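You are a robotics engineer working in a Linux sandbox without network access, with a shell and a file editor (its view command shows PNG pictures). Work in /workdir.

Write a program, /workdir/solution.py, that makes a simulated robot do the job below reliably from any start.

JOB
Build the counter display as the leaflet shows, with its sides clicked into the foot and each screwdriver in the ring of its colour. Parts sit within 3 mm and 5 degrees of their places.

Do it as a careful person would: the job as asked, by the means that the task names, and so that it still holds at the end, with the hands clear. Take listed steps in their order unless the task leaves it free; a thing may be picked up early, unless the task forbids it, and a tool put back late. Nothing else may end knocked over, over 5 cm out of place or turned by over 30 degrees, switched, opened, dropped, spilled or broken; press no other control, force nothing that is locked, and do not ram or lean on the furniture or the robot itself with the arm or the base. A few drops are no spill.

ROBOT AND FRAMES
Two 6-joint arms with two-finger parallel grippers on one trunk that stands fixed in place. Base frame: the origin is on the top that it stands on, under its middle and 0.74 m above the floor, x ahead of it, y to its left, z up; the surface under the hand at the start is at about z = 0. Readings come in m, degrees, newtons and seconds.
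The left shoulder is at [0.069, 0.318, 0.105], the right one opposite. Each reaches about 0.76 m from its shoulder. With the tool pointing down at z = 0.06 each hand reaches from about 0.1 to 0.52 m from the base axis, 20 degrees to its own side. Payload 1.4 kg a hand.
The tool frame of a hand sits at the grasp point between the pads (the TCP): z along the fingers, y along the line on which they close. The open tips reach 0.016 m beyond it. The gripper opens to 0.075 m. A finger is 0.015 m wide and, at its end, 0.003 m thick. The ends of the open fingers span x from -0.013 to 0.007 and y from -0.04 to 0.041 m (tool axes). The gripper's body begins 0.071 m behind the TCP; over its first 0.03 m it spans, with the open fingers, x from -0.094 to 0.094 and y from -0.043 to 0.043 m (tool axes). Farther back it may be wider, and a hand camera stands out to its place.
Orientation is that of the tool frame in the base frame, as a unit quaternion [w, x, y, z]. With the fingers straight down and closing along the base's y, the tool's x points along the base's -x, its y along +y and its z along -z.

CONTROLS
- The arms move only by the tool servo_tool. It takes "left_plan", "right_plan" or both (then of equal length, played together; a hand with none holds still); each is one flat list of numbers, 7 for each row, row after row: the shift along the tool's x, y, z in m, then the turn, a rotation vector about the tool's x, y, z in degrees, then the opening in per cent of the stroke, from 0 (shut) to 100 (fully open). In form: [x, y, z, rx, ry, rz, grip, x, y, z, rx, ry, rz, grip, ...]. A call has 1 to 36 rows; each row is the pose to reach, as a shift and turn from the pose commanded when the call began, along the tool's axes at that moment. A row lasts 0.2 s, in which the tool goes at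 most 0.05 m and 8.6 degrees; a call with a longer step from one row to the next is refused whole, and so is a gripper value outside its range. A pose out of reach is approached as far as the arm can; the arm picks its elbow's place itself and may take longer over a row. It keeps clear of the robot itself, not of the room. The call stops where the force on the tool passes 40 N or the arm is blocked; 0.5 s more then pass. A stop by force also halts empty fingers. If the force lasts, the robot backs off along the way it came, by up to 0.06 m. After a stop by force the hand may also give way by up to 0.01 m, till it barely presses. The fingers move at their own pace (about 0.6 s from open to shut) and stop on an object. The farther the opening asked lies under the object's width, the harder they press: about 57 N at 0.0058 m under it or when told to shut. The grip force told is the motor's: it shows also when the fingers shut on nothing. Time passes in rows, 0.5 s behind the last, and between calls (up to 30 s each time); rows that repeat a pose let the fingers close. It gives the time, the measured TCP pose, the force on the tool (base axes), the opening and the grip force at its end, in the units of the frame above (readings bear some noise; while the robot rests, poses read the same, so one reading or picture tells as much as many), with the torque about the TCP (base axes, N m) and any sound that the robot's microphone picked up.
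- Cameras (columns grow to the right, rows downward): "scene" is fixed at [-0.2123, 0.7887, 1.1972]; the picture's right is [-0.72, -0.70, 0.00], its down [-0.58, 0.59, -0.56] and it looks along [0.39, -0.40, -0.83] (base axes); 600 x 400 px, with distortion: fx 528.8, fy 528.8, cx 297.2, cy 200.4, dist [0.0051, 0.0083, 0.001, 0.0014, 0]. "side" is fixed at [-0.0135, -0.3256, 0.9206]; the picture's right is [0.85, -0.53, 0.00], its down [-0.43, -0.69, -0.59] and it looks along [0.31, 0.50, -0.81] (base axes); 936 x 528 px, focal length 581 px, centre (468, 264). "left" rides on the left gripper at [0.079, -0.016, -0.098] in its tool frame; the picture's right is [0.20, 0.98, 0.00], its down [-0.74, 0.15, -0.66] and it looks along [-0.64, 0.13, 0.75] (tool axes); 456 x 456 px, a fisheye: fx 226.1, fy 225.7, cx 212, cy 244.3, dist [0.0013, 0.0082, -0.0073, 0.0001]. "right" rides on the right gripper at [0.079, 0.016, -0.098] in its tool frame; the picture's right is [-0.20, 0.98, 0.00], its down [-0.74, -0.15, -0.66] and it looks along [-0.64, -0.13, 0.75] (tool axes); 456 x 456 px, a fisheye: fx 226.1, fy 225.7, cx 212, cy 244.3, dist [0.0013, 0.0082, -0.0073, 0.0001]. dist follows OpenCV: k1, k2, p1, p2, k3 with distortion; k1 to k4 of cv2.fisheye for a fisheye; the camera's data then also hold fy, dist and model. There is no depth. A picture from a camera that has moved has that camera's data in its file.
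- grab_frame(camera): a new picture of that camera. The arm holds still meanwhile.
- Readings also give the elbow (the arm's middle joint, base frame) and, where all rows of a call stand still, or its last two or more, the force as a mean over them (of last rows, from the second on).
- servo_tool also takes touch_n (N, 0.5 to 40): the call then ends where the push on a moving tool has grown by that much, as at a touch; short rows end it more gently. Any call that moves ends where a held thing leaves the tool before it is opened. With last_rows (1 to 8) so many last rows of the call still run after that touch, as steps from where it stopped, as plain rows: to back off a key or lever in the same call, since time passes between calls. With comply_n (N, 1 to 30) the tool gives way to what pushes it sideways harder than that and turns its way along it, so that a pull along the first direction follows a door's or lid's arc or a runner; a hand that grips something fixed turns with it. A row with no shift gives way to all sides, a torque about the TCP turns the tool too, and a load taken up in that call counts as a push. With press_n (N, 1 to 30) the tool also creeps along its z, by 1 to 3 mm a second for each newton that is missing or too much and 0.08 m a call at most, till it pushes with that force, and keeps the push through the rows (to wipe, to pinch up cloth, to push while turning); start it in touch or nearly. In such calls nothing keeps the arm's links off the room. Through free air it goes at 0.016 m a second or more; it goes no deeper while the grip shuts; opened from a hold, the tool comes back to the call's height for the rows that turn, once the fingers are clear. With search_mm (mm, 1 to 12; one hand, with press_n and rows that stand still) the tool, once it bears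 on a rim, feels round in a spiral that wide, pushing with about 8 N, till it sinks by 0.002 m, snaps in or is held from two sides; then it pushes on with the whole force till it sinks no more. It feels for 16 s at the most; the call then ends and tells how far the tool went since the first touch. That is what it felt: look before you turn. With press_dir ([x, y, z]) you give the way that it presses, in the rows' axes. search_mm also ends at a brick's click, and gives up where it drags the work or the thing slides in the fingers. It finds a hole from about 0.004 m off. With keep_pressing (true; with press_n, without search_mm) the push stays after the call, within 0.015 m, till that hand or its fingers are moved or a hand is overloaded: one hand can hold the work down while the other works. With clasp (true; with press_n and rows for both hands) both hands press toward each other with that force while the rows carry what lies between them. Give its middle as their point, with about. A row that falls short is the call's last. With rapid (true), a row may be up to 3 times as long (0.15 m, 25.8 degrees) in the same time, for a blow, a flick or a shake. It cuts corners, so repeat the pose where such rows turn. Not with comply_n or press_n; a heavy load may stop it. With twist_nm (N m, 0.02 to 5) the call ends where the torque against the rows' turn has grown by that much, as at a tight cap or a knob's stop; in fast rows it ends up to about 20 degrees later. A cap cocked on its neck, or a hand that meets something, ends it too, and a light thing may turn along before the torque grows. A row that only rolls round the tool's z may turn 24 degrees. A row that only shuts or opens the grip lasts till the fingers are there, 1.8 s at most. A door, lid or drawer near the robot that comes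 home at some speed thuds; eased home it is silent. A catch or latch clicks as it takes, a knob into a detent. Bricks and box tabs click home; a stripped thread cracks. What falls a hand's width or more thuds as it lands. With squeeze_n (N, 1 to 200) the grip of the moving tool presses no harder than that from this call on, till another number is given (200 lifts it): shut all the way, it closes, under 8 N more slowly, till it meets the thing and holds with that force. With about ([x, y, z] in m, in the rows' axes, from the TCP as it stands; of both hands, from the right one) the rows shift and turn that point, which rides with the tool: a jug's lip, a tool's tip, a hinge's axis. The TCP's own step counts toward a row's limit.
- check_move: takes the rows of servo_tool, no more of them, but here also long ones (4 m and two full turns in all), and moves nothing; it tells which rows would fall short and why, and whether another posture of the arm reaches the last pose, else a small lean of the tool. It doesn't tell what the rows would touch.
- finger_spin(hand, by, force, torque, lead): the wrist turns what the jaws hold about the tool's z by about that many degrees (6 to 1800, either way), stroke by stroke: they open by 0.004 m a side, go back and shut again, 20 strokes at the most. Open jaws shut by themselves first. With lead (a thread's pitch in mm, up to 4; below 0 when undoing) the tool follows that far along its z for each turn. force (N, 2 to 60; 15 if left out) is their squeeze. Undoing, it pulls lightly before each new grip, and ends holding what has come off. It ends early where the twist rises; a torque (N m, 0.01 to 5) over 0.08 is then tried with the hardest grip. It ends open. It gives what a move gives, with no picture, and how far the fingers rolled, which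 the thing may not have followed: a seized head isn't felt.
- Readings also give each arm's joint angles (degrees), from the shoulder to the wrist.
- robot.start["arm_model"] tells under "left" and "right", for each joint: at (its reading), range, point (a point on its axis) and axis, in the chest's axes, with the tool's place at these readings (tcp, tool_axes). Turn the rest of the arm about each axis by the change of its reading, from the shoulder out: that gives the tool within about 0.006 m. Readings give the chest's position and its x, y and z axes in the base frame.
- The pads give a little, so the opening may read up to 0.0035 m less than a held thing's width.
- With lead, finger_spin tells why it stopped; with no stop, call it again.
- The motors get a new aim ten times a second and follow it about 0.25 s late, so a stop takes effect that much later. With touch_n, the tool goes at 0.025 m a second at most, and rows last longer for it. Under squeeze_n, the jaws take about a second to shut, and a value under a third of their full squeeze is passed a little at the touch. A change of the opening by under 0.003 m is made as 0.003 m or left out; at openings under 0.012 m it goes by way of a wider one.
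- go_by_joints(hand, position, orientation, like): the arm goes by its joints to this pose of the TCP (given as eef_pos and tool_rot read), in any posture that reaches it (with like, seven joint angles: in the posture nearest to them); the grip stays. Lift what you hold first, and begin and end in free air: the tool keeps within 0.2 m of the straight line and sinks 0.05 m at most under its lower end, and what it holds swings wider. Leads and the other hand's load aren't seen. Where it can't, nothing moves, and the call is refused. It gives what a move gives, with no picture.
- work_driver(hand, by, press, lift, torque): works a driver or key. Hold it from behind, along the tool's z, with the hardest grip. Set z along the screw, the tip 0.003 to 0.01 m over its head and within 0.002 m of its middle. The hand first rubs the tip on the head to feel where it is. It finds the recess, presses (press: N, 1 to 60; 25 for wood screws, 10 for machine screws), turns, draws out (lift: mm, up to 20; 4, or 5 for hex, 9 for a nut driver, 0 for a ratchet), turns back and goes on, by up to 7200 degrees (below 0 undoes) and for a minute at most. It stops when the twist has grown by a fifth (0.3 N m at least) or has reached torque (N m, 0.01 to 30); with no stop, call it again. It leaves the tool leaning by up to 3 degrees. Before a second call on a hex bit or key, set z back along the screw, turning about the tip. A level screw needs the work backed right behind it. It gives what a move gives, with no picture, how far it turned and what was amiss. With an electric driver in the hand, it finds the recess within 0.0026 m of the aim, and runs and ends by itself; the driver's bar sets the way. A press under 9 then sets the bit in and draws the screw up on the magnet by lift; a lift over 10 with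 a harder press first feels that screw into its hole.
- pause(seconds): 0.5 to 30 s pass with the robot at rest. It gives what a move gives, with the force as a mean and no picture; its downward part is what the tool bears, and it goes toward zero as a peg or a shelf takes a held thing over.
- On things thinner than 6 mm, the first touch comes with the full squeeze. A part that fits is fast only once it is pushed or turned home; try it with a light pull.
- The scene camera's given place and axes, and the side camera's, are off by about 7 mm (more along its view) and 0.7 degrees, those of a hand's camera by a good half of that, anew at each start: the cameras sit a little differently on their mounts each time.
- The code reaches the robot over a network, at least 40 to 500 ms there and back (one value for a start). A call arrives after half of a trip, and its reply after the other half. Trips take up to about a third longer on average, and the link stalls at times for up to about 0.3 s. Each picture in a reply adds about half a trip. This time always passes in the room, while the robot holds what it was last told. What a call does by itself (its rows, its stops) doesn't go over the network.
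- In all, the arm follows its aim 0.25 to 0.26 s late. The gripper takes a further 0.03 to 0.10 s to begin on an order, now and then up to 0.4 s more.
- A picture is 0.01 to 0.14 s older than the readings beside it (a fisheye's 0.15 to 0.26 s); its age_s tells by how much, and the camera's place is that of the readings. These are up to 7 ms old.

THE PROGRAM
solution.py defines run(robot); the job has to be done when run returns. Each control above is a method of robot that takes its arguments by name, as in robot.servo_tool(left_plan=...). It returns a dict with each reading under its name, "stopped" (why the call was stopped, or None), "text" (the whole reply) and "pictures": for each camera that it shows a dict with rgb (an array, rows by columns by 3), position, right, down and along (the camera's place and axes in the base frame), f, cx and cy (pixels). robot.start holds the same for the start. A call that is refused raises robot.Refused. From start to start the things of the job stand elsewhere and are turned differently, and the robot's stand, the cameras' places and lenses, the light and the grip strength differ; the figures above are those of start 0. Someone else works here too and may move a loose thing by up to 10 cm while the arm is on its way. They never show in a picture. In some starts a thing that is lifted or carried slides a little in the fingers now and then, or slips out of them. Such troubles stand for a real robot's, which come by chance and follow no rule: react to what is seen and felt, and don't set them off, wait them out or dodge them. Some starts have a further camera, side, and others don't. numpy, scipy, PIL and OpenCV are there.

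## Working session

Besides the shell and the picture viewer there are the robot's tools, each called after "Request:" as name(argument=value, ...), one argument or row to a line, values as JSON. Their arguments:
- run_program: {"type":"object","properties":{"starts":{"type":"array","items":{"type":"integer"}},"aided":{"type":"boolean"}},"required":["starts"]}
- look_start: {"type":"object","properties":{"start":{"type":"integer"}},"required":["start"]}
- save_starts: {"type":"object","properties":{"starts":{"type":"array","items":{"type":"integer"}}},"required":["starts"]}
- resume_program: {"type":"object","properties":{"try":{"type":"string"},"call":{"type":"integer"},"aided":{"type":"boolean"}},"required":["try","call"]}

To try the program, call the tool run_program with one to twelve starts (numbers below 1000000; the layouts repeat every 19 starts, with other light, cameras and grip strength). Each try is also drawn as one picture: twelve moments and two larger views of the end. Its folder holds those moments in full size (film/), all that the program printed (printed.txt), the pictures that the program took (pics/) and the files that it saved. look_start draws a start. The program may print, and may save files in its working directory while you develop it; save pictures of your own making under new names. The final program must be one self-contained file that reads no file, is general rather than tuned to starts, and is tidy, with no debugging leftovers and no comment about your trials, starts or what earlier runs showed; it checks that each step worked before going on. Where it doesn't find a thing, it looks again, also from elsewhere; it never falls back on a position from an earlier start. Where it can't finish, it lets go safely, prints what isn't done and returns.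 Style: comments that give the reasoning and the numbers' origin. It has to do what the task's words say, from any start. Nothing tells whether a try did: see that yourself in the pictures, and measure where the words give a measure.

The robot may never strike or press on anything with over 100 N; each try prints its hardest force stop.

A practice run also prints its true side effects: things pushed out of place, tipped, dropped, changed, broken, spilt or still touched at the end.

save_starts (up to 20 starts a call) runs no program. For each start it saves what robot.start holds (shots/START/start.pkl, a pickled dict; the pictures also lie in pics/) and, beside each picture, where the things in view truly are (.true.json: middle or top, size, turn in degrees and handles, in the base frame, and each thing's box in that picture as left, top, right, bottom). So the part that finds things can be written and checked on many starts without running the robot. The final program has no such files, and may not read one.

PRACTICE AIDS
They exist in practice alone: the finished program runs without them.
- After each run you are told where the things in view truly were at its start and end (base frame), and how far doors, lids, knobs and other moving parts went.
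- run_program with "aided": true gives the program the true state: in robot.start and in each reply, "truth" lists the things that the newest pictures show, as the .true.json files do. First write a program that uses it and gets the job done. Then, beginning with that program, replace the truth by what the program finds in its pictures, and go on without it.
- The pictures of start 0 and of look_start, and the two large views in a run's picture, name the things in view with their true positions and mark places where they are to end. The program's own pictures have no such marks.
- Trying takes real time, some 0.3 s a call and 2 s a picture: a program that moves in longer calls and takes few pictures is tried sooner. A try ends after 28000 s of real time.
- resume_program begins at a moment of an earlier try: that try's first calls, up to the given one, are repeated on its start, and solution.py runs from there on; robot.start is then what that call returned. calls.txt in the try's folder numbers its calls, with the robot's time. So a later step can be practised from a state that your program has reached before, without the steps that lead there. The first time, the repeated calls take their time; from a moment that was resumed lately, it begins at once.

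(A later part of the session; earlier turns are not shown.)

```bash
cd /workdir; cat src/a_geometry.py src/b_shapes.py
```

```text
import contextlib
import itertools

import cv2
import numpy as np
from scipy.spatial.transform import Rotation

MM = 0.001
HANDS = ("left", "right")


class Trouble(Exception):
    """A step did not work out; the text says what was seen or felt."""


# ---------------------------------------------------------------------------------------------
# Poses (4 x 4, m and degrees; most helpers also take stacks of them)
# ---------------------------------------------------------------------------------------------

def turn(axis, degrees):
    """Pose that turns about axis 0, 1 or 2."""
    angle = np.radians(degrees)
    i, j = (axis + 1) % 3, (axis + 2) % 3
    out = np.zeros(np.shape(angle) + (4, 4))
    out[..., 3, 3] = out[..., axis, axis] = 1
    out[..., i, i] = out[..., j, j] = np.cos(angle)
    out[..., j, i] = np.sin(angle)
    out[..., i, j] = -np.sin(angle)
    return out


def shift(x=0.0, y=0.0, z=0.0):
    offset = np.stack(np.broadcast_arrays(x, y, z), -1)
    out = np.zeros(offset.shape[:-1] + (4, 4)) + np.eye(4)
    out[..., :3, 3] = offset
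    return out


def inverse(pose):
    return np.linalg.inv(pose)


def carry(pose, points):
    """The points (n x 3) moved by the pose or by each pose of a stack."""
    return np.asarray(points, float) @ np.swapaxes(pose[..., :3, :3], -1, -2) + (
        pose[..., None, :3, 3] if np.ndim(points) > 1 else pose[..., :3, 3])


def from_step(step):
    """Pose from six numbers: shift (m) and rotation vector (rad)."""
    step = np.asarray(step, float)
    out = shift(step[..., 0], step[..., 1], step[..., 2])
    out[..., :3, :3] = Rotation.from_rotvec(step[..., 3:]).as_matrix()
    return out


def to_step(pose):
    return np.concatenate([pose[..., :3, 3], Rotation.from_matrix(pose[..., :3, :3]).as_rotvec()], -1)


def gap(a, b):
    """How far two poses lie apart: m and degrees."""
    step = to_step(inverse(a) @ b)
    return np.linalg.norm(step[..., :3], axis=-1), np.degrees(np.linalg.norm(step[..., 3:], axis=-1))


def between(a, b, shares):
    """Poses on the straight way from a to b."""
    return a @ from_step(np.multiply.outer(shares, to_step(inverse(a) @ b)))


def adjoint(pose):
    """Takes a small step (see from_step) in the pose's own axes to one in the outer axes."""
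    out = np.zeros((6, 6))
    out[:3, :3] = out[3:, 3:] = pose[:3, :3]
    out[:3, 3:] = np.cross(pose[:3, 3], pose[:3, :3].T).T
    return out


def spread(mm, degrees):
    """Standard deviations of a step; each argument is one number or three."""
    return np.r_[np.broadcast_to(mm, 3) * MM, np.radians(np.broadcast_to(degrees, 3))]


def heading(direction):
    return np.degrees(np.arctan2(direction[..., 1], direction[..., 0]))


def wrap(degrees):
    return (degrees + 180) % 360 - 180


def unit(vectors):
    return vectors / np.maximum(np.linalg.norm(vectors, axis=-1, keepdims=True), 1e-12)


def ramp(x, zero, one):
    return np.clip((x - zero) / (one - zero), 0, 1)


def box_distance(local, half):
    beyond = np.abs(local) - half
    return np.linalg.norm(np.maximum(beyond, 0), axis=-1) + np.minimum(beyond.max(-1), 0)


def grid(*axes):
    """All combinations of the given values, one flat array for each argument."""
    return [a.ravel() for a in np.meshgrid(*axes, indexing="ij")]


# ---------------------------------------------------------------------------------------------
# Kinematics. Lengths and ranges are those of robot.start["arm_model"] with its joints put upright.
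# Joints: base yaw, shoulder, elbow, wrist pitch, wrist yaw, roll, in the same sense for both arms.
# ---------------------------------------------------------------------------------------------

SHOULDER_OUT, UPPER_ARM, FOREARM, FOREARM_RISE, WRIST = 0.02, 0.264, 0.245, 0.06, 0.074
WRIST_TO_TCP = shift(0.044, 0, 0.1663)
DOWN = turn(1, 180)
JOINT_LOW = np.array([-148.0, -88, 2, -88, -88, -118])
JOINT_HIGH = np.array([148.0, 118, 175, 88, 88, 118])


def link_poses(base, q):
    """Poses of turret, upper arm, forearm, wrist and tool."""
    turret = base @ turn(2, q[..., 0])
    upper = turret @ shift(SHOULDER_OUT) @ turn(1, q[..., 1])
    fore = upper @ shift(z=UPPER_ARM) @ turn(1, q[..., 2] - 90)
    wrist = fore @ shift(FOREARM, 0, FOREARM_RISE) @ turn(1, q[..., 3] - 90)
    tool = wrist @ shift(z=-WRIST) @ turn(0, -q[..., 4]) @ DOWN @ turn(2, q[..., 5]) @ WRIST_TO_TCP
    return turret, upper, fore, wrist, tool


def joint_axes(base, q):
    """The steps of the tool in base axes (see from_step) for one radian of each joint: 6 x 6."""
    turret, upper, fore, wrist, tool = link_poses(base, q)
    centre = wrist @ shift(z=-WRIST)
    frames = [(turret, 2, 1), (upper, 1, 1), (fore, 1, 1), (wrist, 1, 1), (centre, 0, -1),
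              (tool @ inverse(WRIST_TO_TCP), 2, 1)]
    return np.stack([sign * adjoint(frame)[:, 3 + axis] for frame, axis, sign in frames], 1)


def weight_torques(q):
    """Rough torques (N m) of the arm's own weight on its joints; only their trend matters."""
    shoulder, fore, pitch = np.radians(np.moveaxis(np.cumsum(q[..., 1:4], -1), -1, 0))
    yaw, roll = np.radians(q[..., 4]), np.radians(q[..., 5])
    on_pitch = np.sin(pitch) * (0.8 + 0.45 * np.cos(yaw))
    on_elbow = on_pitch + 4.0 * np.sin(fore) - 1.1 * np.cos(fore)
    return np.stack([0 * yaw, on_elbow + 7.2 * np.sin(shoulder), on_elbow, on_pitch, 0.45 * np.cos(pitch) * np.sin(yaw),
                     -0.07 * np.sin(pitch) * np.sin(roll)], -1)


def solve_joints(base, tool):
    """Joint angles (elbow up) for a tool pose, and the degrees left to the nearest limit."""
    tool = inverse(base) @ tool
    centre = (tool @ inverse(WRIST_TO_TCP))[..., :3, 3]
    yaw = heading(centre)
    along = (turn(2, -yaw) @ tool)[..., :3, 2]
    wrist_yaw = -np.degrees(np.arcsin(np.clip(along[..., 1], -1, 1)))
    pitch = (np.arctan2(along[..., 0], along[..., 2]) + 0.5) % (2 * np.pi) - 0.5
    radius = np.hypot(centre[..., 0], centre[..., 1])
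    out = radius - SHOULDER_OUT - WRIST * np.sin(pitch)
    up = centre[..., 2] - WRIST * np.cos(pitch)
    fore = np.hypot(FOREARM, FOREARM_RISE)
    cosine = (out ** 2 + up ** 2 - UPPER_ARM ** 2 - fore ** 2) / (2 * UPPER_ARM * fore)
    bend = np.arccos(np.clip(cosine, -1, 1))
    shoulder = np.degrees(np.arctan2(out, up) - np.arctan2(fore * np.sin(bend), UPPER_ARM + fore * np.cos(bend)))
    elbow = np.degrees(bend + np.arctan2(FOREARM_RISE, FOREARM))
    pitch = np.degrees(pitch)
    rest = inverse(turn(2, yaw) @ turn(1, pitch - 180) @ turn(0, -wrist_yaw) @ DOWN) @ tool
    q = np.stack([yaw, shoulder, elbow, pitch - shoulder - elbow, wrist_yaw, heading(rest[..., :3, 0])], -1)
    return q, np.where(cosine < 1, joint_room(q), -1.0)


def joint_room(q):
    """Degrees to the nearest limit. Postures near the singular ones (elbow stretched, wrist turned
    square, wrist over the base axis) count as limits: small tool moves need wide joint moves there."""
    room = np.minimum(q - JOINT_LOW, JOINT_HIGH - q).min(-1)
    shoulder, fore, pitch = np.radians(np.moveaxis(np.cumsum(q[..., 1:4], -1), -1, 0))
    radius = (SHOULDER_OUT + UPPER_ARM * np.sin(shoulder) + FOREARM * np.sin(fore)
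              - FOREARM_RISE * np.cos(fore) + WRIST * np.sin(pitch))
    return np.minimum.reduce([room, (q[..., 2] - 25) / 2, 78 - np.abs(q[..., 4]), (radius - 0.09) * 300])


# ---------------------------------------------------------------------------------------------
# Shapes, in mm. Outer sizes are the parts' own; details were measured in rectified close-ups.
# ---------------------------------------------------------------------------------------------

PURPLE, WOOD, RED, BLUE, YELLOW, GREEN, ORANGE, STEEL, BLACK, PAPER = range(10)
# Kinds of edge: between two faces, round a dark opening, between two colours on one face, and one
# that is always seen against the background.
RIM, OPENING, PRINT, OUTLINE = range(4)


class Shape:
    """What the cameras and the planner know of a thing."""

    def __init__(self):
        self.edges = np.zeros((0, 14))   # point, tangent, the normals of both faces, colour, kind
        self.probes = np.zeros((0, 5))   # point, colour, +1 where that colour must be and -1 where not
        self.boxes = np.zeros((0, 2, 3))  # middle, half size
        self.shrink = 0.6 * MM           # the boxes hide the thing's own edges only this far inside
        self.proof = 0.7                 # the share of its edges that a picture must bear out
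        self.stances = [(np.eye(4), spread(0.1, 0.05))]   # how it may rest, and how exactly

    def edge(self, a, b, normal, other, colour, kind=RIM, spacing=4.0):
        """Samples along a straight edge. For an opening or a print, `other` points away from the colour."""
        a, b = np.asarray(a, float), np.asarray(b, float)
        length = np.linalg.norm(b - a)
        count = max(1, int(length / spacing))
        points = a + np.outer(np.linspace(0, 1, count + 2)[1:-1], b - a)
        rest = np.r_[(b - a) / length, unit(np.asarray(normal, float)), unit(np.asarray(other, float)), colour, kind]
        self.edges = np.vstack([self.edges, np.c_[points * MM, np.tile(rest, (count, 1))]])

    def outline(self, corners, normal, colour, kind, spacing=4.0, hole=False):
        """A closed line on a face, anticlockwise about its normal; the colour lies outside a hole."""
        corners = np.asarray(corners, float)
        for a, b in zip(corners, np.roll(corners, -1, 0)):
            self.edge(a, b, normal, np.cross(b - a, normal) * (-1 if hole else 1), colour, kind, spacing)

    def prism(self, corners, depth, colour, spacing=4.0):
        """A flat part: corners of one face, anticlockwise about `depth`, which leads to the other."""
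        corners, depth = np.asarray(corners, float), np.asarray(depth, float)
        outward = unit(np.cross(np.roll(corners, -1, 0) - corners, depth))
        for k, (a, b) in enumerate(zip(corners, np.roll(corners, -1, 0))):
            if np.linalg.norm(b - a) > 4:
                self.edge(a, b, -depth, outward[k], colour, spacing=spacing)
                self.edge(a + depth, b + depth, depth, outward[k], colour, spacing=spacing)
            if np.cross(outward[k - 1], outward[k]) @ depth > 0:
                self.edge(a, a + depth, outward[k - 1], outward[k], colour, spacing=min(spacing, 3.0))

    def loft(self, profile, sides, colour, spacing=3.0):
        """A faceted round part about z from (z, radius) pairs, with corners on the y axis."""
        angles = np.radians(90 + 360 * np.arange(sides) / sides)
        spokes = np.c_[np.cos(angles), np.sin(angles), np.zeros(sides)]
        rings = [spokes * radius + [0, 0, z] for z, radius in profile]
        for low, high in zip(rings, rings[1:]):
            faces = np.cross(np.roll(low, -1, 0) - low, high - low)
            for k in range(sides):
                self.edge(low[k], high[k], faces[k - 1], faces[k], colour, spacing=spacing)
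        return rings

    def box(self, low, high):
        low, high = np.array(low) * MM, np.array(high) * MM
        self.boxes = np.concatenate([self.boxes, [[(low + high) / 2, np.abs(high - low) / 2]]])

    def probe(self, x, y, z, colour, sign=1):
        points = np.stack(grid(x, y, z), -1) * MM
        self.probes = np.vstack([self.probes, np.c_[points, np.tile([colour, sign], (len(points), 1))]])

    def skin(self, spacing=0.012):
        """Points all over the boxes, for the planner."""
        out = []
        for middle, half in self.boxes:
            axes = [np.linspace(-h, h, int(2 * h / spacing) + 2) for h in half]
            points = np.stack(grid(*axes), -1)
            out.append(middle + points[(np.abs(points) > half - 1e-6).sum(1) >= 2])
        return np.vstack(out)


def rectangle(half_x, half_y, z, y=0.0):
    return [(-half_x, y - half_y, z), (half_x, y - half_y, z), (half_x, y + half_y, z), (-half_x, y + half_y, z)]


def circle(radius, y, z, sides):
    """A polygon whose sides touch the circle at their middles, where the samples lie."""
    angles = np.linspace(0, 2 * np.pi, sides, endpoint=False)
    radius = radius / np.cos(np.pi / sides)
    return np.c_[radius * np.cos(angles), y + radius * np.sin(angles), np.full(sides, z)]


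def board(half_x, half_y, height, colour, spacing):
    shape = Shape()
    shape.prism(rectangle(half_x, half_y, 0), (0, 0, height), colour, spacing)
    shape.box((-half_x, -half_y, 0), (half_x, half_y, height))
    return shape


# The display's axes: x to its back, y to the left as seen from the front, z up.
SIDE_Y, FOOT_TOP, RAIL_TOP, REST_TOP = 110, 26, 14, 25
TAB_DEPTH, TENON_HEIGHT, POST_TOP, FORK_X, FORK_BOTTOM = 19, 16, 170, 51, 136
STEPS = {"three-hole rail": (12, 96), "two-hole rail": (-38, 48)}   # tenon's x, step's height on the side
# Ring colours and their y, as in the leaflet's view from above.
RINGS = {"three-hole rail": {RED: 72, BLUE: 0, YELLOW: -72}, "two-hole rail": {GREEN: 38, ORANGE: -38}}
DRIVERS = {"yellow driver": YELLOW, "blue driver": BLUE, "red driver": RED,   # in the leaflet's order
           "orange driver": ORANGE, "green driver": GREEN}
# The rest's slots, as the poses of what stands in them.
IN_REST = {"first side": shift(-0.04, 0.07, REST_TOP * MM), "second side": shift(-0.04, 0, REST_TOP * MM),
           "sign": shift(0, -0.07, 0.005) @ turn(2, 90)}


def foot_shape():
    shape = board(66, 130, FOOT_TOP, PURPLE, 5)
    for y in (-SIDE_Y, SIDE_Y):
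        shape.outline(rectangle(35.3, 4.9, FOOT_TOP, y), (0, 0, 1), PURPLE, OPENING, 2.5, hole=True)
    shape.probe(np.linspace(-58, 58, 5), [-123, -90, -45, 0, 45, 90, 123], FOOT_TOP, PURPLE)
    shape.probe([-80, 80], np.linspace(-120, 120, 7), FOOT_TOP / 2, PURPLE, -1)
    shape.probe(np.linspace(-55, 55, 4), [-144, 144], FOOT_TOP / 2, PURPLE, -1)
    return shape


def rail_shape(rings):
    shape = board(20, 128, RAIL_TOP, WOOD, 4)
    for y in (-SIDE_Y, SIDE_Y):
        shape.outline(rectangle(10.3, 4.9, RAIL_TOP, y), (0, 0, 1), WOOD, OPENING, 2.5, hole=True)
    for colour, y in rings.items():
        shape.outline(circle(18, y, RAIL_TOP, 28), (0, 0, 1), colour, PRINT)
        shape.outline(circle(5.5, y, RAIL_TOP, 8), (0, 0, 1), colour, PRINT, hole=True)
        shape.probe([-9, 9], [y - 9, y + 9], RAIL_TOP, colour)
        shape.probe([-12, 12], y, RAIL_TOP, colour)
        shape.probe(0, [y - 12, y + 12], RAIL_TOP, colour)
        shape.probe([-12, 12], [y - 25, y + 25], RAIL_TOP, WOOD)
    shape.probe([-14, 14], [-122, -100, 100, 122], RAIL_TOP, WOOD)
    shape.probe([-32, 32], np.linspace(-120, 120, 7), RAIL_TOP / 2, WOOD, -1)
    shape.probe(0, [-140, 140], RAIL_TOP / 2, WOOD, -1)
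    return shape


def side_shape():
    """The origin lies midway between the shoulders that sit on the foot."""
    def tenon(x, z):
        top = z + TENON_HEIGHT
        return [(x - 10, z), (x - 10, top - 2), (x - 8, top), (x + 8, top), (x + 10, top - 2), (x + 10, z)]

    profile = [(-62, 0), (-62, 48), *tenon(*STEPS["two-hole rail"]), (-14, 48), (-14, 96),
               *tenon(*STEPS["three-hole rail"]), (40, 96), (40, POST_TOP), (46, POST_TOP), (48, POST_TOP - 3),
               (48, FORK_BOTTOM), (54, FORK_BOTTOM), (54, POST_TOP - 3), (56, POST_TOP), (62, POST_TOP), (62, 0),
               (35, 0), (35, 3 - TAB_DEPTH), (32, -TAB_DEPTH), (-32, -TAB_DEPTH), (-35, 3 - TAB_DEPTH), (-35, 0)]
    shape = Shape()
    shape.stances = [(shift(z=REST_TOP * MM), spread(0.7, (2.5, 0.5, 0)))]   # it can lean in its slot
    shape.prism([(x, -4.5, z) for x, z in profile], (0, 9, 0), WOOD, 3.5)
    for x0, x1, z0, z1 in [(-35, 35, -TAB_DEPTH, 0), (-62, 62, 0, 48), (-14, 62, 48, 96), (-48, -28, 48, 64),
                           (2, 22, 96, 112), (40, 62, 96, POST_TOP)]:
        shape.box((x0, -4.5, z0), (x1, 4.5, z1))
    shape.probe([-56, -30, 0, 30, 56], 0, [8, 40], WOOD)
    shape.probe([-7, 25, 56], 0, [65, 90], WOOD)
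    shape.probe([46, 56], 0, [110, 130], WOOD)
    shape.probe([44, 58], 0, [150, 165], WOOD)
    shape.probe(-38, 0, 57, WOOD)
    shape.probe(12, 0, 105, WOOD)
    for x, z in [(-72, 35), (-60, 62), (-38, 78), (-26, 90), (-10, 110), (12, 126), (28, 140), (28, 165),
                 (51, 182), (73, 165), (73, 130), (73, 95), (73, 60)]:
        shape.probe(x, 0, z, WOOD, -1)
    return shape


def sign_shape():
    """The origin lies at the middle of the lower edge. Both faces bear the same print."""
    shape = board(2.5, 130, 110, PURPLE, 5)
    shape.stances = [(shift(z=5 * MM), spread(0.7, (0.3, 2.5, 0)))]
    shape.probe(0, np.linspace(-118, 118, 7), [22, 98], PURPLE)
    shape.probe(0, [-118, 118], [47, 72], PURPLE)
    shape.probe(0, np.linspace(-118, 118, 7), 120, PURPLE, -1)
    shape.probe(0, [-140, 140], [30, 60, 95], PURPLE, -1)
    return shape


def rest_shape():
    shape = board(138, 88, REST_TOP, WOOD, 6)
    shape.probe(np.linspace(-128, 128, 6), [-40, 35, 80], REST_TOP, WOOD)
    shape.probe([-152, 152], np.linspace(-75, 75, 4), 12, WOOD, -1)
    shape.probe(np.linspace(-120, 120, 5), [-102, 102], 12, WOOD, -1)
    return shape


def driver_shape(colour, stubby):
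    """z runs from the handle's front face toward its butt; lying on a flat, x is up."""
    butt, shaft, blade, radius = (56, 40, 13, 3.0) if stubby else (100, 100, 12, 2.75)
    handle = [(0, 9.2), (0.06 * butt, 14.4), (0.12 * butt, 14.4), (0.3 * butt, 11), (0.52 * butt, 14.4), (butt - 7, 14.4)]
    shape = Shape()
    shape.shaft, shape.butt, shape.shrink = shaft * MM, butt * MM, 5 * MM
    shape.stances = [(shift(z=12.5 * MM) @ turn(1, -90), spread(0.3, (2, 0.5, 0)))]
    rings = shape.loft(handle, 6, colour)
    for k in range(6):
        for ring, inner, kind in ((rings[0], rings[1], RIM), (rings[-1], rings[-2], PRINT)):
            along = ring[k] - ring[k - 1]
            face = np.cross(along, (inner[k] - ring[k]) * (1 if kind == RIM else -1))
            shape.edge(ring[k - 1], ring[k], face, (0, 0, -1 if kind == RIM else 1), colour, kind, 3)
    shape.loft([(blade - shaft, radius), (0, radius)], 12, STEEL, 4)
    shape.loft([(1 - shaft, radius - 0.8), (blade - shaft, radius - 0.4)], 12, BLACK, 2)
    shape.box((-12.5, -14.4, 0), (12.5, 14.4, butt))
    shape.box((-radius, -radius, -shaft), (radius, radius, 0))
    for z in np.linspace(6, butt - 13, 6):
        shape.probe(0, [-7, 7], z, colour)
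        shape.probe(0, [-22, 22], z, colour, -1)
    shape.probe(0, [-7, 7], [-14, butt + 8], colour, -1)
    return shape


LEAFLET_LEAN = 26.8   # an A3 sheet (297 mm) that stands 265 mm high


def leaflet_shape():
    """The origin lies at the middle of the lower edge, z up the sheet, x into it."""
    shape = Shape()
    shape.outline([(0, 210, 1), (0, -210, 1), (0, -210, 297), (0, 210, 297)], (-1, 0, 0), PAPER, PRINT, 8)
    shape.stances = [(turn(1, LEAFLET_LEAN), spread(1, (0.2, 1, 0)))]
    shape.proof = 0.45   # it hardly stands out from the wall
    shape.box((0, -210, 0), (3, 210, 297))
    shape.probe(0, [-195, -10, 20, 195], [8, 40, 80], PAPER)
    shape.probe(0, np.linspace(-190, 190, 7), -14, PAPER, -1)
    shape.probe(0, [-224, 224], [10, 40], PAPER, -1)
    shape.probe(0, np.linspace(-155, -45, 5), 76, PURPLE)
    shape.probe(0, [-150, -50], 30, WOOD)
    shape.probe(0, np.linspace(-155, -45, 5), [7, 105], PURPLE, -1)
    return shape


def finger_shape(width):
    """The outlines of both fingers in the tool's axes, measured in the hand cameras' pictures."""
    corners = np.array([(-53.6, 2.5, -40.4), (-17.8, 0.06, -0.85), (-4.2, 0, 14.4), (7, 0, 14.3),
                        (6.8, 2.76, 13.9), (7.2, 7.3, -13.1), (7.3, 22.4, -49.5)])
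    outward = [(0, -1, 0), (0, -1, 0), (0, -1, 1), (0, 0, 1), (0, 1, 0), (0, 1, 0)]
    shape = Shape()
    for mirror in ([1, 1, 1], [1, -1, 1]):
        line = (corners + [0, width / MM / 2, 0]) * mirror
        for a, b, away in zip(line, line[1:], outward):
            shape.edge(a, b, (0, 0, 0), np.multiply(away, mirror), BLACK, OUTLINE, 3)
    return shape


def arm_boxes(width):
    """What hides things from a camera: boxes round each link of link_poses."""
    turret, upper, fore, wrist, tool = [Shape() for _ in range(5)]
    turret.box((-45, -45, -105), (55, 45, 35))
    upper.box((-38, -45, -30), (38, 45, 300))
    fore.box((-35, -40, -35), (275, 40, 95))
    wrist.box((-35, -35, -105), (105, 35, 35))
    tool.box((-95, -57, -92), (8, 57, -60))
    tool.box((-95, -32, -210), (-10, 32, -92))
    for side in (-1, 1):
        for back, thick, low, high in [(-18, 6, 0, 16), (-32, 9, -15, 0), (-46, 16, -30, -15),
                                       (-60, 22, -45, -30), (-88, 28, -62, -45)]:
            tool.box((back, side * width / MM / 2, low), (8.5, side * (width / MM / 2 + thick), high))
    return [link.boxes for link in (turret, upper, fore, wrist, tool)]


def arm_spheres(width):
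    """Spheres (middle and radius, m) that fill the upper arm, forearm, wrist and hand."""
    upper = [(0, 0, z, 42) for z in (150, 210, 264)]
    fore = [(40, 0, 40, 38), *((x, 0, 60, 34) for x in (90, 130, 170, 210, 245))]
    wrist = [(0, 0, -40, 30), (0, 0, -74, 32), (45, 0, -74, 32), (75, 0, -74, 32)]
    hand = [(x, y, -82, 15) for x in (-80, -56, -32, -8) for y in (-30, -10, 10, 30)]
    hand += [(-44, 0, z, 30) for z in (-110, -135, -160)] + [(-80, 0, -103, 20)]
    hand += [(x, 0, -126, 13) for x in (0, 20, 40, 60)]
    for side in (-1, 1):
        for z, back, thick in [(13.5, -6, 4), (7, -12, 4.5), (0, -18, 5.2), (-8, -25, 6.6), (-17, -33, 9),
                               (-27, -42, 13), (-39, -53, 18), (-52, -70, 23), (-63, -94, 22)]:
            hand += [(x, side * (width / MM + thick) / 2, z, thick / 2)
                     for x in np.linspace(back + thick / 2, 7.5 - thick / 2, 4)]
    return [np.array(spheres) * MM for spheres in (upper, fore, wrist, hand)]
```

```bash
cd /workdir; cat src/c_vision.py
```

```text
# ---------------------------------------------------------------------------------------------
# Pictures
# ---------------------------------------------------------------------------------------------

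# ln(red / green) and ln(blue / green) of each material once the table is made grey, the share of
# that which is left where the surface shines, and the scatter.
COLOURS = {PURPLE: (0.95, 0.62, 0.4, 0.16), WOOD: (0.27, -0.45, 0.65, 0.1), RED: (1.4, -0.3, 0.55, 0.2),
           BLUE: (-0.55, 0.72, 0.5, 0.17), YELLOW: (0.25, -1.8, 0.47, 0.17), GREEN: (-0.9, -0.68, 0.55, 0.18),
           ORANGE: (0.75, -0.85, 0.7, 0.13), PAPER: (0.05, -0.08, 0.0, 0.1)}


def chroma(rgb):
    logs = np.log(rgb + 3)   # the 3 counts keep the grain of dark pixels from looking like colour
    return logs[..., ::2] - logs[..., 1:2]


def sample(image, pixels):
    """Interpolated values at pixels (rows x columns x 2)."""
    return cv2.remap(image, pixels.astype(np.float32), None, cv2.INTER_LINEAR, borderMode=cv2.BORDER_REPLICATE)


def hidden(eye, points, boxes):
    """Which points lie behind one of the boxes (a stack of poses, and half sizes)."""
    poses, half = boxes
    local = inverse(poses)
    start = carry(local, eye)[:, None].astype(np.float32)
    way = carry(local, points).astype(np.float32) - start
    way[way == 0] = 1e-9
    middle, reach = -start / way, np.abs(half[:, None].astype(np.float32) / way)
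    enter, leave = (middle - reach).max(-1), (middle + reach).min(-1)
    return ((enter < leave) & (enter < 1) & (enter > 0)).any(0)


class Picture:
    def __init__(self, camera, data):
        self.camera, self.data = camera, data
        self.fisheye = data.get("model") == "fisheye"
        self.rgb = data["rgb"].astype(np.float32)
        self.tones = np.sqrt(self.rgb)   # evens out the grain between light and dark
        self.maps = {}

    def pixels(self, local):
        """Where points in the camera's axes are drawn."""
        data, k = self.data, self.data.get("dist", np.zeros(5))
        x, y, z = np.moveaxis(local, -1, 0)
        if self.fisheye:
            radius = np.hypot(x, y) + 1e-12
            angle = np.minimum(np.arctan2(radius, z), 1.4)
            scale = angle * np.polyval([*k[3::-1], 1], angle * angle) / radius
            x, y = x * scale, y * scale
        else:
            x, y = np.clip([x, y] / np.maximum(z, 1e-3), -2, 2)
            square = x * x + y * y
            scale = np.polyval([k[4], k[1], k[0], 1], square)
            x, y = (x * scale + 2 * k[2] * x * y + k[3] * (square + 2 * x * x),
                    y * scale + 2 * k[3] * x * y + k[2] * (square + 2 * y * y))
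        return np.stack([data["f"] * x + data["cx"], data.get("fy", data["f"]) * y + data["cy"]], -1)

    def within(self, pixels, margin=3):
        size = np.array(self.rgb.shape[1::-1])
        inside = ((pixels > margin) & (pixels < size - 1 - margin)).all(-1)
        if self.fisheye:   # the corners beyond the lens's circle are black
            inside &= np.linalg.norm(pixels - size / 2, axis=-1) < 0.52 * size[0] - margin
        return inside

    def balance(self, eye):
        """Takes the colour cast off: the table, gathered over this camera's pictures, is grey."""
        table = np.stack(grid(np.arange(0.05, 0.5, 0.02), np.arange(-0.4, 0.5, 0.02), 0.0), -1)
        pixels = self.pixels(carry(inverse(eye), table))
        smooth = cv2.GaussianBlur(self.rgb, (0, 0), 0.6)
        seen = sample(smooth, pixels[None])[0][self.within(pixels)]
        greys = chroma(seen)[(np.abs(chroma(seen)).max(-1) < 0.25) & (seen.min(-1) > 55)]
        self.camera.greys = np.vstack([self.camera.greys, greys])[:3000]
        self.chroma = chroma(smooth) - np.median(self.camera.greys, 0).astype(np.float32)
        self.light = smooth.max(-1)

    def likeness(self, colour):
        """How well each pixel fits the material: 0 to 1."""
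        if colour not in self.maps:
            grey = ramp(np.abs(self.chroma).max(-1), 0.45, 0.25)
            if colour == BLACK:
                value = grey * ramp(self.light, 90, 60)
            elif colour == STEEL:
                value = grey
            else:
                a, b, faded, scatter = COLOURS[colour]
                share = np.clip(self.chroma @ np.float32([a, b]) / (a * a + b * b), faded, 1.3)
                miss = np.hypot(self.chroma[..., 0] - share * a, self.chroma[..., 1] - share * b)
                value = ramp(miss, 1.6 * scatter, 0.7 * scatter)
                if colour == PAPER:
                    value = value * ramp(self.light / np.median(self.light[self.light > 55]), 1.05, 1.3)
            self.maps[colour] = value.astype(np.float32)
        return self.maps[colour]

    def probe(self, shape, poses, eye, boxes):
        """For each pose of a stack: how much of the shape's colours the picture shows (-1 to 1),
        and the share of its probes that are in view."""
        pixels = self.pixels(carry(inverse(eye) @ poses, shape.probes[:, :3]))
        seen = self.within(pixels) & (sample(self.blocked(eye, boxes), pixels) < 0.5)
        total, share = np.zeros((2, len(poses)))
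        colours, signs = shape.probes[:, 3:].T
        wanted = np.unique(colours[signs > 0])
        for colour in wanted:
            values = sample(self.likeness(int(colour)), pixels)
            inner, outer = (colours == colour) & (signs > 0), (colours == colour) & (signs < 0)
            total += ((2 * values - 1) * seen)[:, inner].mean(1)
            share += seen[:, inner].mean(1)
            if outer.any():
                total -= (values * seen)[:, outer].mean(1)
        return total / len(wanted), share / len(wanted)

    def blocked(self, eye, boxes):
        """A mask of what the arms cover."""
        if "arms" not in self.maps:
            mask = np.zeros(self.rgb.shape[:2], np.float32)
            spread = np.stack(grid(*[np.linspace(-1, 1, 4)] * 3), -1)
            for pose, half in zip(*boxes):
                local = carry(inverse(eye) @ pose, spread * half)
                if (local[:, 2] > 0.02).sum() > 8:
                    cv2.fillConvexPoly(mask, cv2.convexHull(self.pixels(local[local[:, 2] > 0.02]).astype(np.int32)), 1)
            self.maps["arms"] = mask
        return self.maps["arms"]

    def trace(self, pixels, normals, reach, colours, kinds):
        """Looks along each normal, `reach` pixels either way, for the edge that is expected there.
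        Gives how far out it lies and how clear it is (0 to 1)."""
        steps = np.arange(-np.ceil(reach.max()) - 3, np.ceil(reach.max()) + 3.1, 0.5)
        lines = pixels[:, None] + steps[:, None] * normals[:, None]
        along = (normals[:, ::-1] * [1, -1])[:, None]
        tones = sum(sample(self.tones, lines + k * along) for k in (-0.8, 0, 0.8)) / 3
        change = cv2.GaussianBlur(tones[:, 2:] - tones[:, :-2], (5, 1), 1.0)[:, 4:-4]
        contrast = np.linalg.norm(change, axis=-1)
        like = np.zeros(lines.shape[:2], np.float32)
        for colour in np.unique(colours):
            like[colours == colour] = sample(self.likeness(int(colour)), lines[colours == colour])
        inner = np.maximum(like[:, 2:-8], like[:, :-10] * 0.8)
        outer = np.minimum(like[:, 8:-2], like[:, 10:])
        kind, darker = kinds[:, None], change.sum(-1) < 0
        fits = np.select([kind == RIM, kind == OPENING, colours[:, None] == STEEL],
                         [0.7 * np.maximum(inner, outer) * (0.4 + 0.6 * np.minimum(inner, outer)), inner * darker, 0.7],
                         inner * (1 - 0.55 * outer))
        peak = np.zeros_like(fits, bool)
        peak[:, 1:-1] = (contrast[:, 1:-1] >= contrast[:, :-2]) & (contrast[:, 1:-1] > contrast[:, 2:])
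        steps = steps[5:-5]
        clear = peak * fits * ramp(contrast, 0.12, 0.4) * (0.6 + 0.4 * ramp(contrast, 0.4, 2.0))
        clear = clear * (np.abs(steps) <= reach[:, None])
        best = np.clip((clear * np.exp(-0.7 * (steps / reach[:, None]) ** 2)).argmax(1), 1, len(steps) - 2)
        rows = np.arange(len(best))
        before, at, after = (contrast[rows, best + k] for k in (-1, 0, 1))
        fine = np.clip(0.5 * (before - after) / np.minimum(before - 2 * at + after, -1e-6), -0.5, 0.5)
        return steps[best] + 0.5 * fine, clear[rows, best]


# ---------------------------------------------------------------------------------------------
# What is known of the room. One Kalman filter holds the things, the cameras and the arms' own
# errors, so that each picture of any thing also tells where the hand truly is.
# ---------------------------------------------------------------------------------------------

SLOP = spread(1.2, 0.3)   # how far a hand lies from where the model of its arm's errors puts it


class Node:
    """A camera or a thing: its pose in its parent's axes (or the base's), known only roughly."""

    def __init__(self, world, name, parent=None, pose=None, shape=None, sigma=np.zeros(6)):
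        self.world, self.name, self.parent, self.pose, self.shape = world, name, parent, pose, shape
        self.span = world.allot(self, sigma)
        self.greys = np.zeros((1, 2))
        self.lost = None   # where it last was, while it is missing
        self.tried = []    # the arms and holds with which it was reached for

    def place(self):
        own = self.pose @ from_step(self.world.trial[self.span][:6])
        return self.parent.place() @ own if self.parent else own

    def slope(self):
        """The node's step in base axes for each of the filter's unknowns."""
        out = self.parent.slope() if self.parent else np.zeros((6, len(self.world.trial)))
        out[:, self.span] += adjoint(self.place())
        return out

    def commit(self):
        if self.pose is not None:
            self.pose = self.pose @ from_step(self.world.trial[self.span][:6])

    def loosen(self, sigma, about=np.eye(4)):
        """Allows for an unseen move about a frame given in the node's axes."""
        span, root = slice(self.span.start, self.span.start + 6), adjoint(about) * sigma
        self.world.cover[span, span] += root @ root.T

    def reset(self, parent, pose, sigma):
        self.parent, self.pose, self.lost = parent, pose, None
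        self.world.cover[self.span] = self.world.cover[:, self.span] = 0
        self.loosen(sigma)

    def attach(self, parent):
        """Gives the node another parent; its place and what is known of it stay."""
        place, change = self.place(), np.eye(len(self.world.trial))
        change[self.span] = adjoint(inverse(place)) @ (self.slope() - (parent.slope() if parent else 0))
        self.world.cover = change @ self.world.cover @ change.T
        self.parent, self.pose = parent, inverse(parent.place()) @ place if parent else place

    def turn_over(self, symmetry):
        """Swaps the pose for one that looks the same."""
        change = np.eye(len(self.world.trial))
        change[self.span, self.span] = adjoint(inverse(symmetry))
        self.pose, self.world.cover = self.pose @ symmetry, change @ self.world.cover @ change.T

    def settle(self, stance, sigma):
        """Takes it as measured that the thing rests in this stance: at that height and level."""
        self.attach(None)
        world, frame = self.world, self.place() @ inverse(stance)
        level = shift(*frame[:2, 3]) @ turn(2, heading(frame[:3, 0]))
        rows = (adjoint(inverse(level)) @ self.slope())[2:5] / sigma[2:5, None]
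        gain = np.linalg.solve(rows @ world.cover @ rows.T + np.eye(3), rows @ world.cover).T
        world.trial = -gain @ (to_step(inverse(level) @ frame)[2:5] / sigma[2:5])
        world.commit(world.cover - gain @ rows @ world.cover)

    def lose(self, fallen=False):
        """Marks the thing as missing. Unless it has fallen, its old place stays out of bounds."""
        self.lost = self.place()
        if fallen:
            self.parent = self.pose = None

    def distance(self, points):
        """How far each point lies from the thing's boxes."""
        local = carry(inverse(self.place()), points)[..., None, :] - self.shape.boxes[:, 0]
        return box_distance(local, self.shape.boxes[:, 1]).min(-1)

    def pose_in(self, ancestor):
        return np.eye(4) if self is ancestor else self.parent.pose_in(ancestor) @ self.pose

    def root(self):
        return self.parent.root() if self.parent else self

    def rides(self, other):
        return self is other or (self.parent is not None and self.parent.rides(other))


class Arm(Node):
    """The tool's true pose. Behind a small leftover step (the node's own pose), the unknowns are
    each joint's zero error, each joint's sag per N m, and a step of the whole arm."""

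    def __init__(self, world, hand, start):
        sigma = np.r_[SLOP, np.radians([1, 1, 1, 3, 3, 3]), np.radians([0, 0.1, 0.2, 0.6, 0.6, 0.6]), spread(5, 0.5)]
        super().__init__(world, hand, None, np.eye(4), None, sigma)
        self.errors = np.r_[np.zeros(6), np.radians([0, 0.05, 0.15, 0.4, 0.6, 0.6]), np.zeros(6)]
        self.base = shift(0.06, 0.3 if hand == "left" else -0.3, 0.1051)
        # Pointing down, the tips are off by millimetres though the angles are off by degrees: the
        # arm's step largely undoes the zero errors there.
        usual = self.base @ shift(0.3, 0, -0.05) @ DOWN
        axes, tie = joint_axes(self.base, solve_joints(self.base, usual)[0]), np.eye(len(sigma))
        tie[18:21, 6:12] = -(axes[:3] + np.cross(axes[3:].T, usual[:3, 3]).T)
        world.cover[self.span, self.span] = (tie * sigma) @ (tie * sigma).T
        self.read_joints = None
        self.note(start)
        self.aim = self.read
        # Only the mount is taken from a picture's data: its place and the tool's reading are about
        # 1 mm apart, so mixing the two would spoil every aim.
        self.camera = Node(world, hand, self, inverse(self.read) @ camera_pose(start["pictures"][hand]), sigma=spread(3, 0.3))

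    def note(self, reply):
        """Takes a new reading. The farther the joints went, the less of the leftover step stays."""
        w, x, y, z = reply[self.name + "_tool_rot"]
        self.read, self.width = shift(*reply[self.name + "_eef_pos"]), reply[self.name + "_width"]
        self.read[:3, :3] = Rotation.from_quat([x, y, z, w]).as_matrix()
        joints = solve_joints(self.base, self.read)[0]
        if self.read_joints is not None:
            self.slacken(np.exp(-np.linalg.norm(joints - self.read_joints) / 40))
        self.read_joints = joints

    def slacken(self, keep):
        own = slice(self.span.start, self.span.start + 6)
        self.pose = from_step(keep * to_step(self.pose))
        self.world.cover[own] *= keep
        self.world.cover[:, own] *= keep
        self.loosen(SLOP * np.sqrt(1 - keep ** 2))

    def truth(self, read_joints):
        """The arm's true base and joint angles for read ones."""
        zero, sag, step = (self.errors + self.world.trial[self.span][6:]).reshape(3, 6)
        return self.base @ from_step(step), read_joints + np.degrees(zero + sag * weight_torques(read_joints))
< truncated lines 283-363 >
... axes."""
        points = carry(self.thing.place(), self.points)
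        local = carry(inverse(eye), points)
        pixels = self.picture.pixels(local)
        moved = self.picture.pixels(local + 1e-5 * eye[:3, None, :3])
        gradient = ((moved - pixels) * self.normals).sum(-1).T / 1e-5
        return pixels, np.c_[gradient, np.cross(points, gradient)]

    def measure(self, eye, cover, limit):
        pixels, rows = self.project(eye)
        self.reach = np.clip(2.5 * np.sqrt(((rows @ cover) * rows).sum(1) + 0.6), 2, limit)
        offsets, self.clear = self.picture.trace(pixels, self.normals, self.reach, self.colours, self.kinds)
        self.found = pixels + offsets[:, None] * self.normals
        self.support = (self.worth * (np.abs(offsets) < 1.2) * (self.clear > 0.2)).sum() / self.worth.sum()

    def equations(self, eye):
        """Six equations of unit noise for the thing's step against the camera."""
        pixels, rows = self.project(eye)
        miss = ((self.found - pixels) * self.normals).sum(1)
        noise = self.reach / 4
        weights = self.worth * self.clear / (noise ** 2 + miss ** 2)
        weights = weights / (1 + (weights * noise ** 2).sum() / 150)   # errors of the shape don't average out
        reduced = np.linalg.qr(np.vstack([np.c_[rows, miss] * np.sqrt(weights)[:, None], np.zeros((7, 7))]), "r")
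        return reduced[:6, :6], reduced[:6, 6]


def borne_out(sights, thing):
    """The support (see Sight) for a thing together with all that stands on it."""
    own = [sight for sight in sights if sight.thing.rides(thing)]
    return sum(sight.support * sight.worth.sum() for sight in own) / (sum(sight.worth.sum() for sight in own) + 1e-9)


class World:
    def __init__(self, start):
        self.nodes, self.trial, self.cover = [], np.zeros(0), np.zeros((0, 0))
        self.rng = np.random.default_rng(0)
        self.breadth = (0.0, 0.0)   # the y of the job's outermost things
        self.arms = {hand: Arm(self, hand, start) for hand in HANDS}
        # The fixed cameras are off by about 7 mm, more along their view, and 0.7 degrees.
        self.cameras = {name: self.arms[name].camera if name in HANDS else
                        Node(self, name, None, camera_pose(data), sigma=spread((6, 6, 10), 0.6))
                        for name, data in start["pictures"].items()}
        shapes = {"foot": foot_shape(), "rest": rest_shape(), "leaflet": leaflet_shape(), "sign": sign_shape()}
        shapes.update(dict.fromkeys(("first side", "second side"), side_shape()))
        shapes.update({name: rail_shape(rings) for name, rings in RINGS.items()})
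        shapes.update({name: driver_shape(colour, colour in RINGS["two-hole rail"]) for name, colour in DRIVERS.items()})
        self.things = {name: Node(self, name, shape=shape) for name, shape in shapes.items()}

    def allot(self, node, sigma):
        span = slice(len(self.trial), len(self.trial) + len(sigma))
        self.nodes.append(node)
        self.trial = np.zeros(span.stop)
        self.cover = np.pad(self.cover, (0, len(sigma)))
        self.cover[span, span] = np.diag(sigma ** 2)
        return span

    def known(self):
        return [thing for thing in self.things.values() if thing.root().pose is not None]

    def boxes(self):
        return gather([(thing.place(), thing.shape.boxes, thing.shape.shrink) for thing in self.known()])

    def arm_boxes(self):
        return join(*(arm.boxes() for arm in self.arms.values()))

    def picture(self, name, data):
        picture = Picture(self.cameras[name], data)
        picture.balance(picture.camera.place())
        return picture

    def commit(self, cover):
        for node in self.nodes:
            node.commit()
        self.trial, self.cover = np.zeros(len(self.trial)), (cover + cover.T) / 2

    def save(self):
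        return [dict(vars(node)) for node in self.nodes], self.cover.copy()

    def restore(self, saved):
        for node, fields in zip(self.nodes, saved[0]):
            vars(node).update(fields)
        self.trial, self.cover = np.zeros(len(self.trial)), saved[1].copy()

    def sights(self, picture, things):
        eye = picture.camera.place()
        boxes = join(self.arm_boxes(), self.boxes()) if things else None
        sights = [Sight(picture, thing, thing.shape, eye, boxes) for thing in things]
        return [sight for sight in sights if sight.worth.sum() > 6]

    def fit(self, picture, choose, limits):
        """Moves the trial state till the edges agree, with ever shorter searches. `choose` gives the
        sights for the present state. Gives them and the new covariance; commit makes both last."""
        camera, cover, sights = picture.camera, self.cover, []
        for k, limit in enumerate(limits):
            sights = choose() if k % 2 == 0 else sights
            if not sights:
                break
            slopes = [sight.thing.slope() - camera.slope() for sight in sights]
            eye = camera.place()
            for sight, slope in zip(sights, slopes):
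                sight.measure(eye, slope @ (0.5 ** (2 * k) * self.cover + cover) @ slope.T / (1 + (k == 0)), limit)
            for _ in range(2):
                eye = camera.place()
                rows, misses = zip(*(sight.equations(eye) for sight in sights))
                rows = np.vstack([row @ slope for row, slope in zip(rows, slopes)])
                gain = np.linalg.solve(rows @ self.cover @ rows.T + np.eye(len(rows)), rows @ self.cover).T
                self.trial = gain @ (np.concatenate(misses) + rows @ self.trial)
            cover = self.cover - gain @ rows @ self.cover
        return sights, cover

    def fit_fingers(self, picture):
        """The open fingers show how the camera sits on the hand."""
        arm = picture.camera.parent
        shape = finger_shape(arm.width)
        _, cover = self.fit(picture, lambda: [Sight(picture, arm, shape, picture.camera.place(), None)],
                            (14, 9, 6, 4, 3, 2, 2))
        self.commit(cover)

    def blur(self, picture, things):
        """By about how many pixels the things as a whole may be off in the picture."""
        eye = picture.camera.place()
        middle = np.mean([thing.place()[:3, 3] for thing in things], 0)
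        slope = adjoint(shift(*-middle)) @ (np.mean([thing.slope() for thing in things], 0) - picture.camera.slope())
        off = np.sqrt(np.trace(slope[:3] @ self.cover @ slope[:3].T))
        return picture.data["f"] * off / max(np.linalg.norm(middle - eye[:3, 3]), 0.2)

    def aim(self, picture, things):
        """Where edges could be mixed up, first tries many poses of the camera against the things' colours."""
        camera, boxes = picture.camera, self.arm_boxes()
        places = [thing.place() for thing in things]
        slope = adjoint(inverse(camera.place())) @ (camera.slope() - np.mean([t.slope() for t in things], 0))
        prior = slope @ self.cover @ slope.T + np.diag(spread(0.1, 0.01) ** 2)
        eye, mean, cover = camera.place(), np.zeros(6), 2 * prior
        for count in (1500, 500, 300, 300):
            steps = self.rng.multivariate_normal(mean, cover, count, method="cholesky")
            change = eye @ inverse(eye @ from_step(steps))
            score = -0.01 * (steps @ np.linalg.inv(prior) * steps).sum(1)
            for thing, place in zip(things, places):
                value, seen = picture.probe(thing.shape, change @ place, eye, boxes)
                score += value + seen
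            best = steps[np.argsort(-score)[:15]]
            mean, cover = best.mean(0), np.cov(best.T) + 0.1 * cover
        self.trial = self.cover @ slope.T @ np.linalg.solve(prior, mean)

    def guess(self, picture, shape, stance, low, high):
        """Where on the table, between two corners, the picture's colours fit a shape that rests in
        this stance. Gives the best few poses with their scores."""
        eye, boxes, rng = picture.camera.place(), self.arm_boxes(), self.rng
        inner = shape.probes[shape.probes[:, 4] > 0]
        places = []
        for probe in rng.choice(inner, 12):
            point = carry(stance, probe[:3])
            spots = np.c_[rng.uniform(np.subtract(low, 0.1), np.add(high, 0.1), (30000, 2)), np.full(30000, point[2])]
            pixels = picture.pixels(carry(inverse(eye), spots))
            spots = spots[picture.within(pixels) & (sample(picture.likeness(int(probe[3])), pixels[None])[0] > 0.5)]
            if len(spots):
                yaws = rng.uniform(-180, 180, 900)
                places.append(np.c_[(rng.choice(spots, 900) - carry(turn(2, yaws), point))[:, :2], yaws])
        if not places:
            return []

        def poses(rows):
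            return shift(rows[:, 0], rows[:, 1]) @ turn(2, rows[:, 2]) @ stance

        def score(rows):
            value, seen = picture.probe(shape, poses(rows), eye, boxes)
            return np.where(((rows[:, :2] > low) & (rows[:, :2] < high)).all(1), value / (seen + 0.25), -1)

        places = np.vstack(places)
        scores, starts = score(places), []
        for _ in range(12):
            starts.append(places[scores.argmax()])
            apart = places - starts[-1]
            scores[(np.hypot(*apart[:, :2].T) < 0.025) & (np.abs(wrap(apart[:, 2])) < 20)] = -2
        best = np.array(starts)
        for scale in (1, 0.6, 0.35, 0.2):
            tries = best[:, None] + rng.normal(size=(len(best), 100, 3)) * np.multiply([0.009, 0.009, 6], scale)
            order = np.argsort(-score(tries.reshape(-1, 3)).reshape(len(best), -1), 1)[:, :5, None]
            best = np.take_along_axis(tries, order, 1).mean(1)
        scores, found = score(best), []
        for k in np.argsort(-scores):
            if scores[k] > max(0.25, 0.75 * scores.max()) and all(
                    np.hypot(*(best[k] - best[j])[:2]) > 0.008 or abs(wrap(best[k, 2] - best[j, 2])) > 8 for j in found):
                found.append(k)
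        return [(poses(best[[k]])[0], scores[k]) for k in found[:4]]

    def members(self, thing):
        return [other for other in self.things.values() if other.rides(thing)]

    def colours(self, picture, thing, place):
        """A shape with the probes of a thing and of all that stands on it, less those that they
        would hide from each other at about this place."""
        members, shape = self.members(thing), Shape()
        if len(members) == 1:
            return thing.shape
        eye = carry(inverse(place), picture.camera.place()[:3, 3])
        for member in members:
            probes = member.shape.probes
            points = carry(member.pose_in(thing), probes[:, :3])
            others = gather([(other.pose_in(thing), other.shape.boxes, 0) for other in members if other is not member])
            # Where a colour must not be, what stands behind counts as well.
            clear = ~hidden(eye, points + (points - eye) * (probes[:, 4:] < 0), others)
            shape.probes = np.vstack([shape.probes, np.c_[points, probes[:, 3:]][clear]])
        return shape

    def find(self, picture, thing, low, high, mark=0):
        """Looks for a thing that rests on the table or in the rest. It counts as found where its
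        colours fit and most of its edges are there. Gives the new mark, if that beats the old one."""
        camera, before, members = picture.camera, self.save(), self.members(thing)
        best, last = before, shift(*camera.place()[:2, 3]) if thing.pose is None else thing.place()
        reversible = thing.name == "foot" or (thing.name == "rest" and self.things["sign"] not in members)
        for stance, sigma in thing.shape.stances:
            for pose, score in self.guess(picture, self.colours(picture, thing, last), stance, low, high):
                if self.taken(thing, pose):
                    continue
                if reversible and pose[:3, 0] @ last[:3, 0] < 0:   # it looks alike from both ends
                    pose = pose @ turn(2, 180)
                # The guess shares the camera's error, which may be far more than its own.
                thing.reset(camera, inverse(camera.place()) @ pose, np.zeros(6))
                thing.loosen(spread((5, 5, 10), (3, 3, 4)), inverse(stance))
                thing.settle(stance, sigma)
                sights, cover = self.fit(picture, lambda: self.sights(picture, members), (8, 6, 4, 3, 2, 2))
                self.commit(cover)
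                support = borne_out(sights, thing)
                if support > thing.shape.proof - 0.1 * (len(members) > 1):
                    new = score + support * (0.5 + 0.5 * max(sight.share for sight in sights))
                    best, mark = (self.save(), new) if new > mark else (best, mark)
                self.restore(before)
        self.restore(best)
        return mark

    def find_near(self, picture, thing, sights):
        """Checks whether a thing on the table fits better somewhere near by, where someone may have put it."""
        place = thing.place()
        value, seen = picture.probe(self.colours(picture, thing, place), place[None], picture.camera.place(), self.arm_boxes())
        share = max((sight.share for sight in sights if sight.thing.rides(thing)), default=0)
        mark = max(value[0] / (seen[0] + 0.25) + borne_out(sights, thing) * (0.5 + 0.5 * share) + 0.2, 0.9)
        return self.find(picture, thing, place[:2, 3] - 0.14, place[:2, 3] + 0.14, mark) > mark

    def refit(self, picture, thing, sigma, about=np.eye(4)):
        """For a thing that may have moved farther than its edges are searched for: starts from many
        poses and keeps the one that the picture bears out best. Gives its support."""
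        before = self.save()
        best, mark, support = before, 0, 0
        for k in range(14):
            thing.pose = thing.pose @ about @ from_step(self.rng.normal(size=6) * sigma * min(k / 5, 1.3)) @ inverse(about)
            thing.loosen(sigma / 2, about)
            sights, cover = self.fit(picture, lambda: self.sights(picture, [thing]), (10, 7, 5, 3, 2, 2))
            self.commit(cover)
            if sights and sights[0].support ** 3 * sights[0].worth.sum() > 1.1 * mark:
                best, mark, support = self.save(), sights[0].support ** 3 * sights[0].worth.sum(), sights[0].support
            self.restore(before)
        self.restore(best if support > 0.55 else before)
        return support

    def taken(self, thing, pose):
        """Whether the thing would lie inside another one there."""
        middle = carry(pose, thing.shape.boxes[:, 0].mean(0))
        return any(other.distance(middle) < 0.003 for other in self.known() if not other.rides(thing))

    def fill_rest(self):
        """Puts the panels where they stand at first. They make the rest easier to find, and tell its ends apart."""
        for name, pose in IN_REST.items():
            part = self.things[name]
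            part.reset(self.things["rest"], pose, np.maximum(part.shape.stances[0][1], spread(0.7, 0.4)))
```

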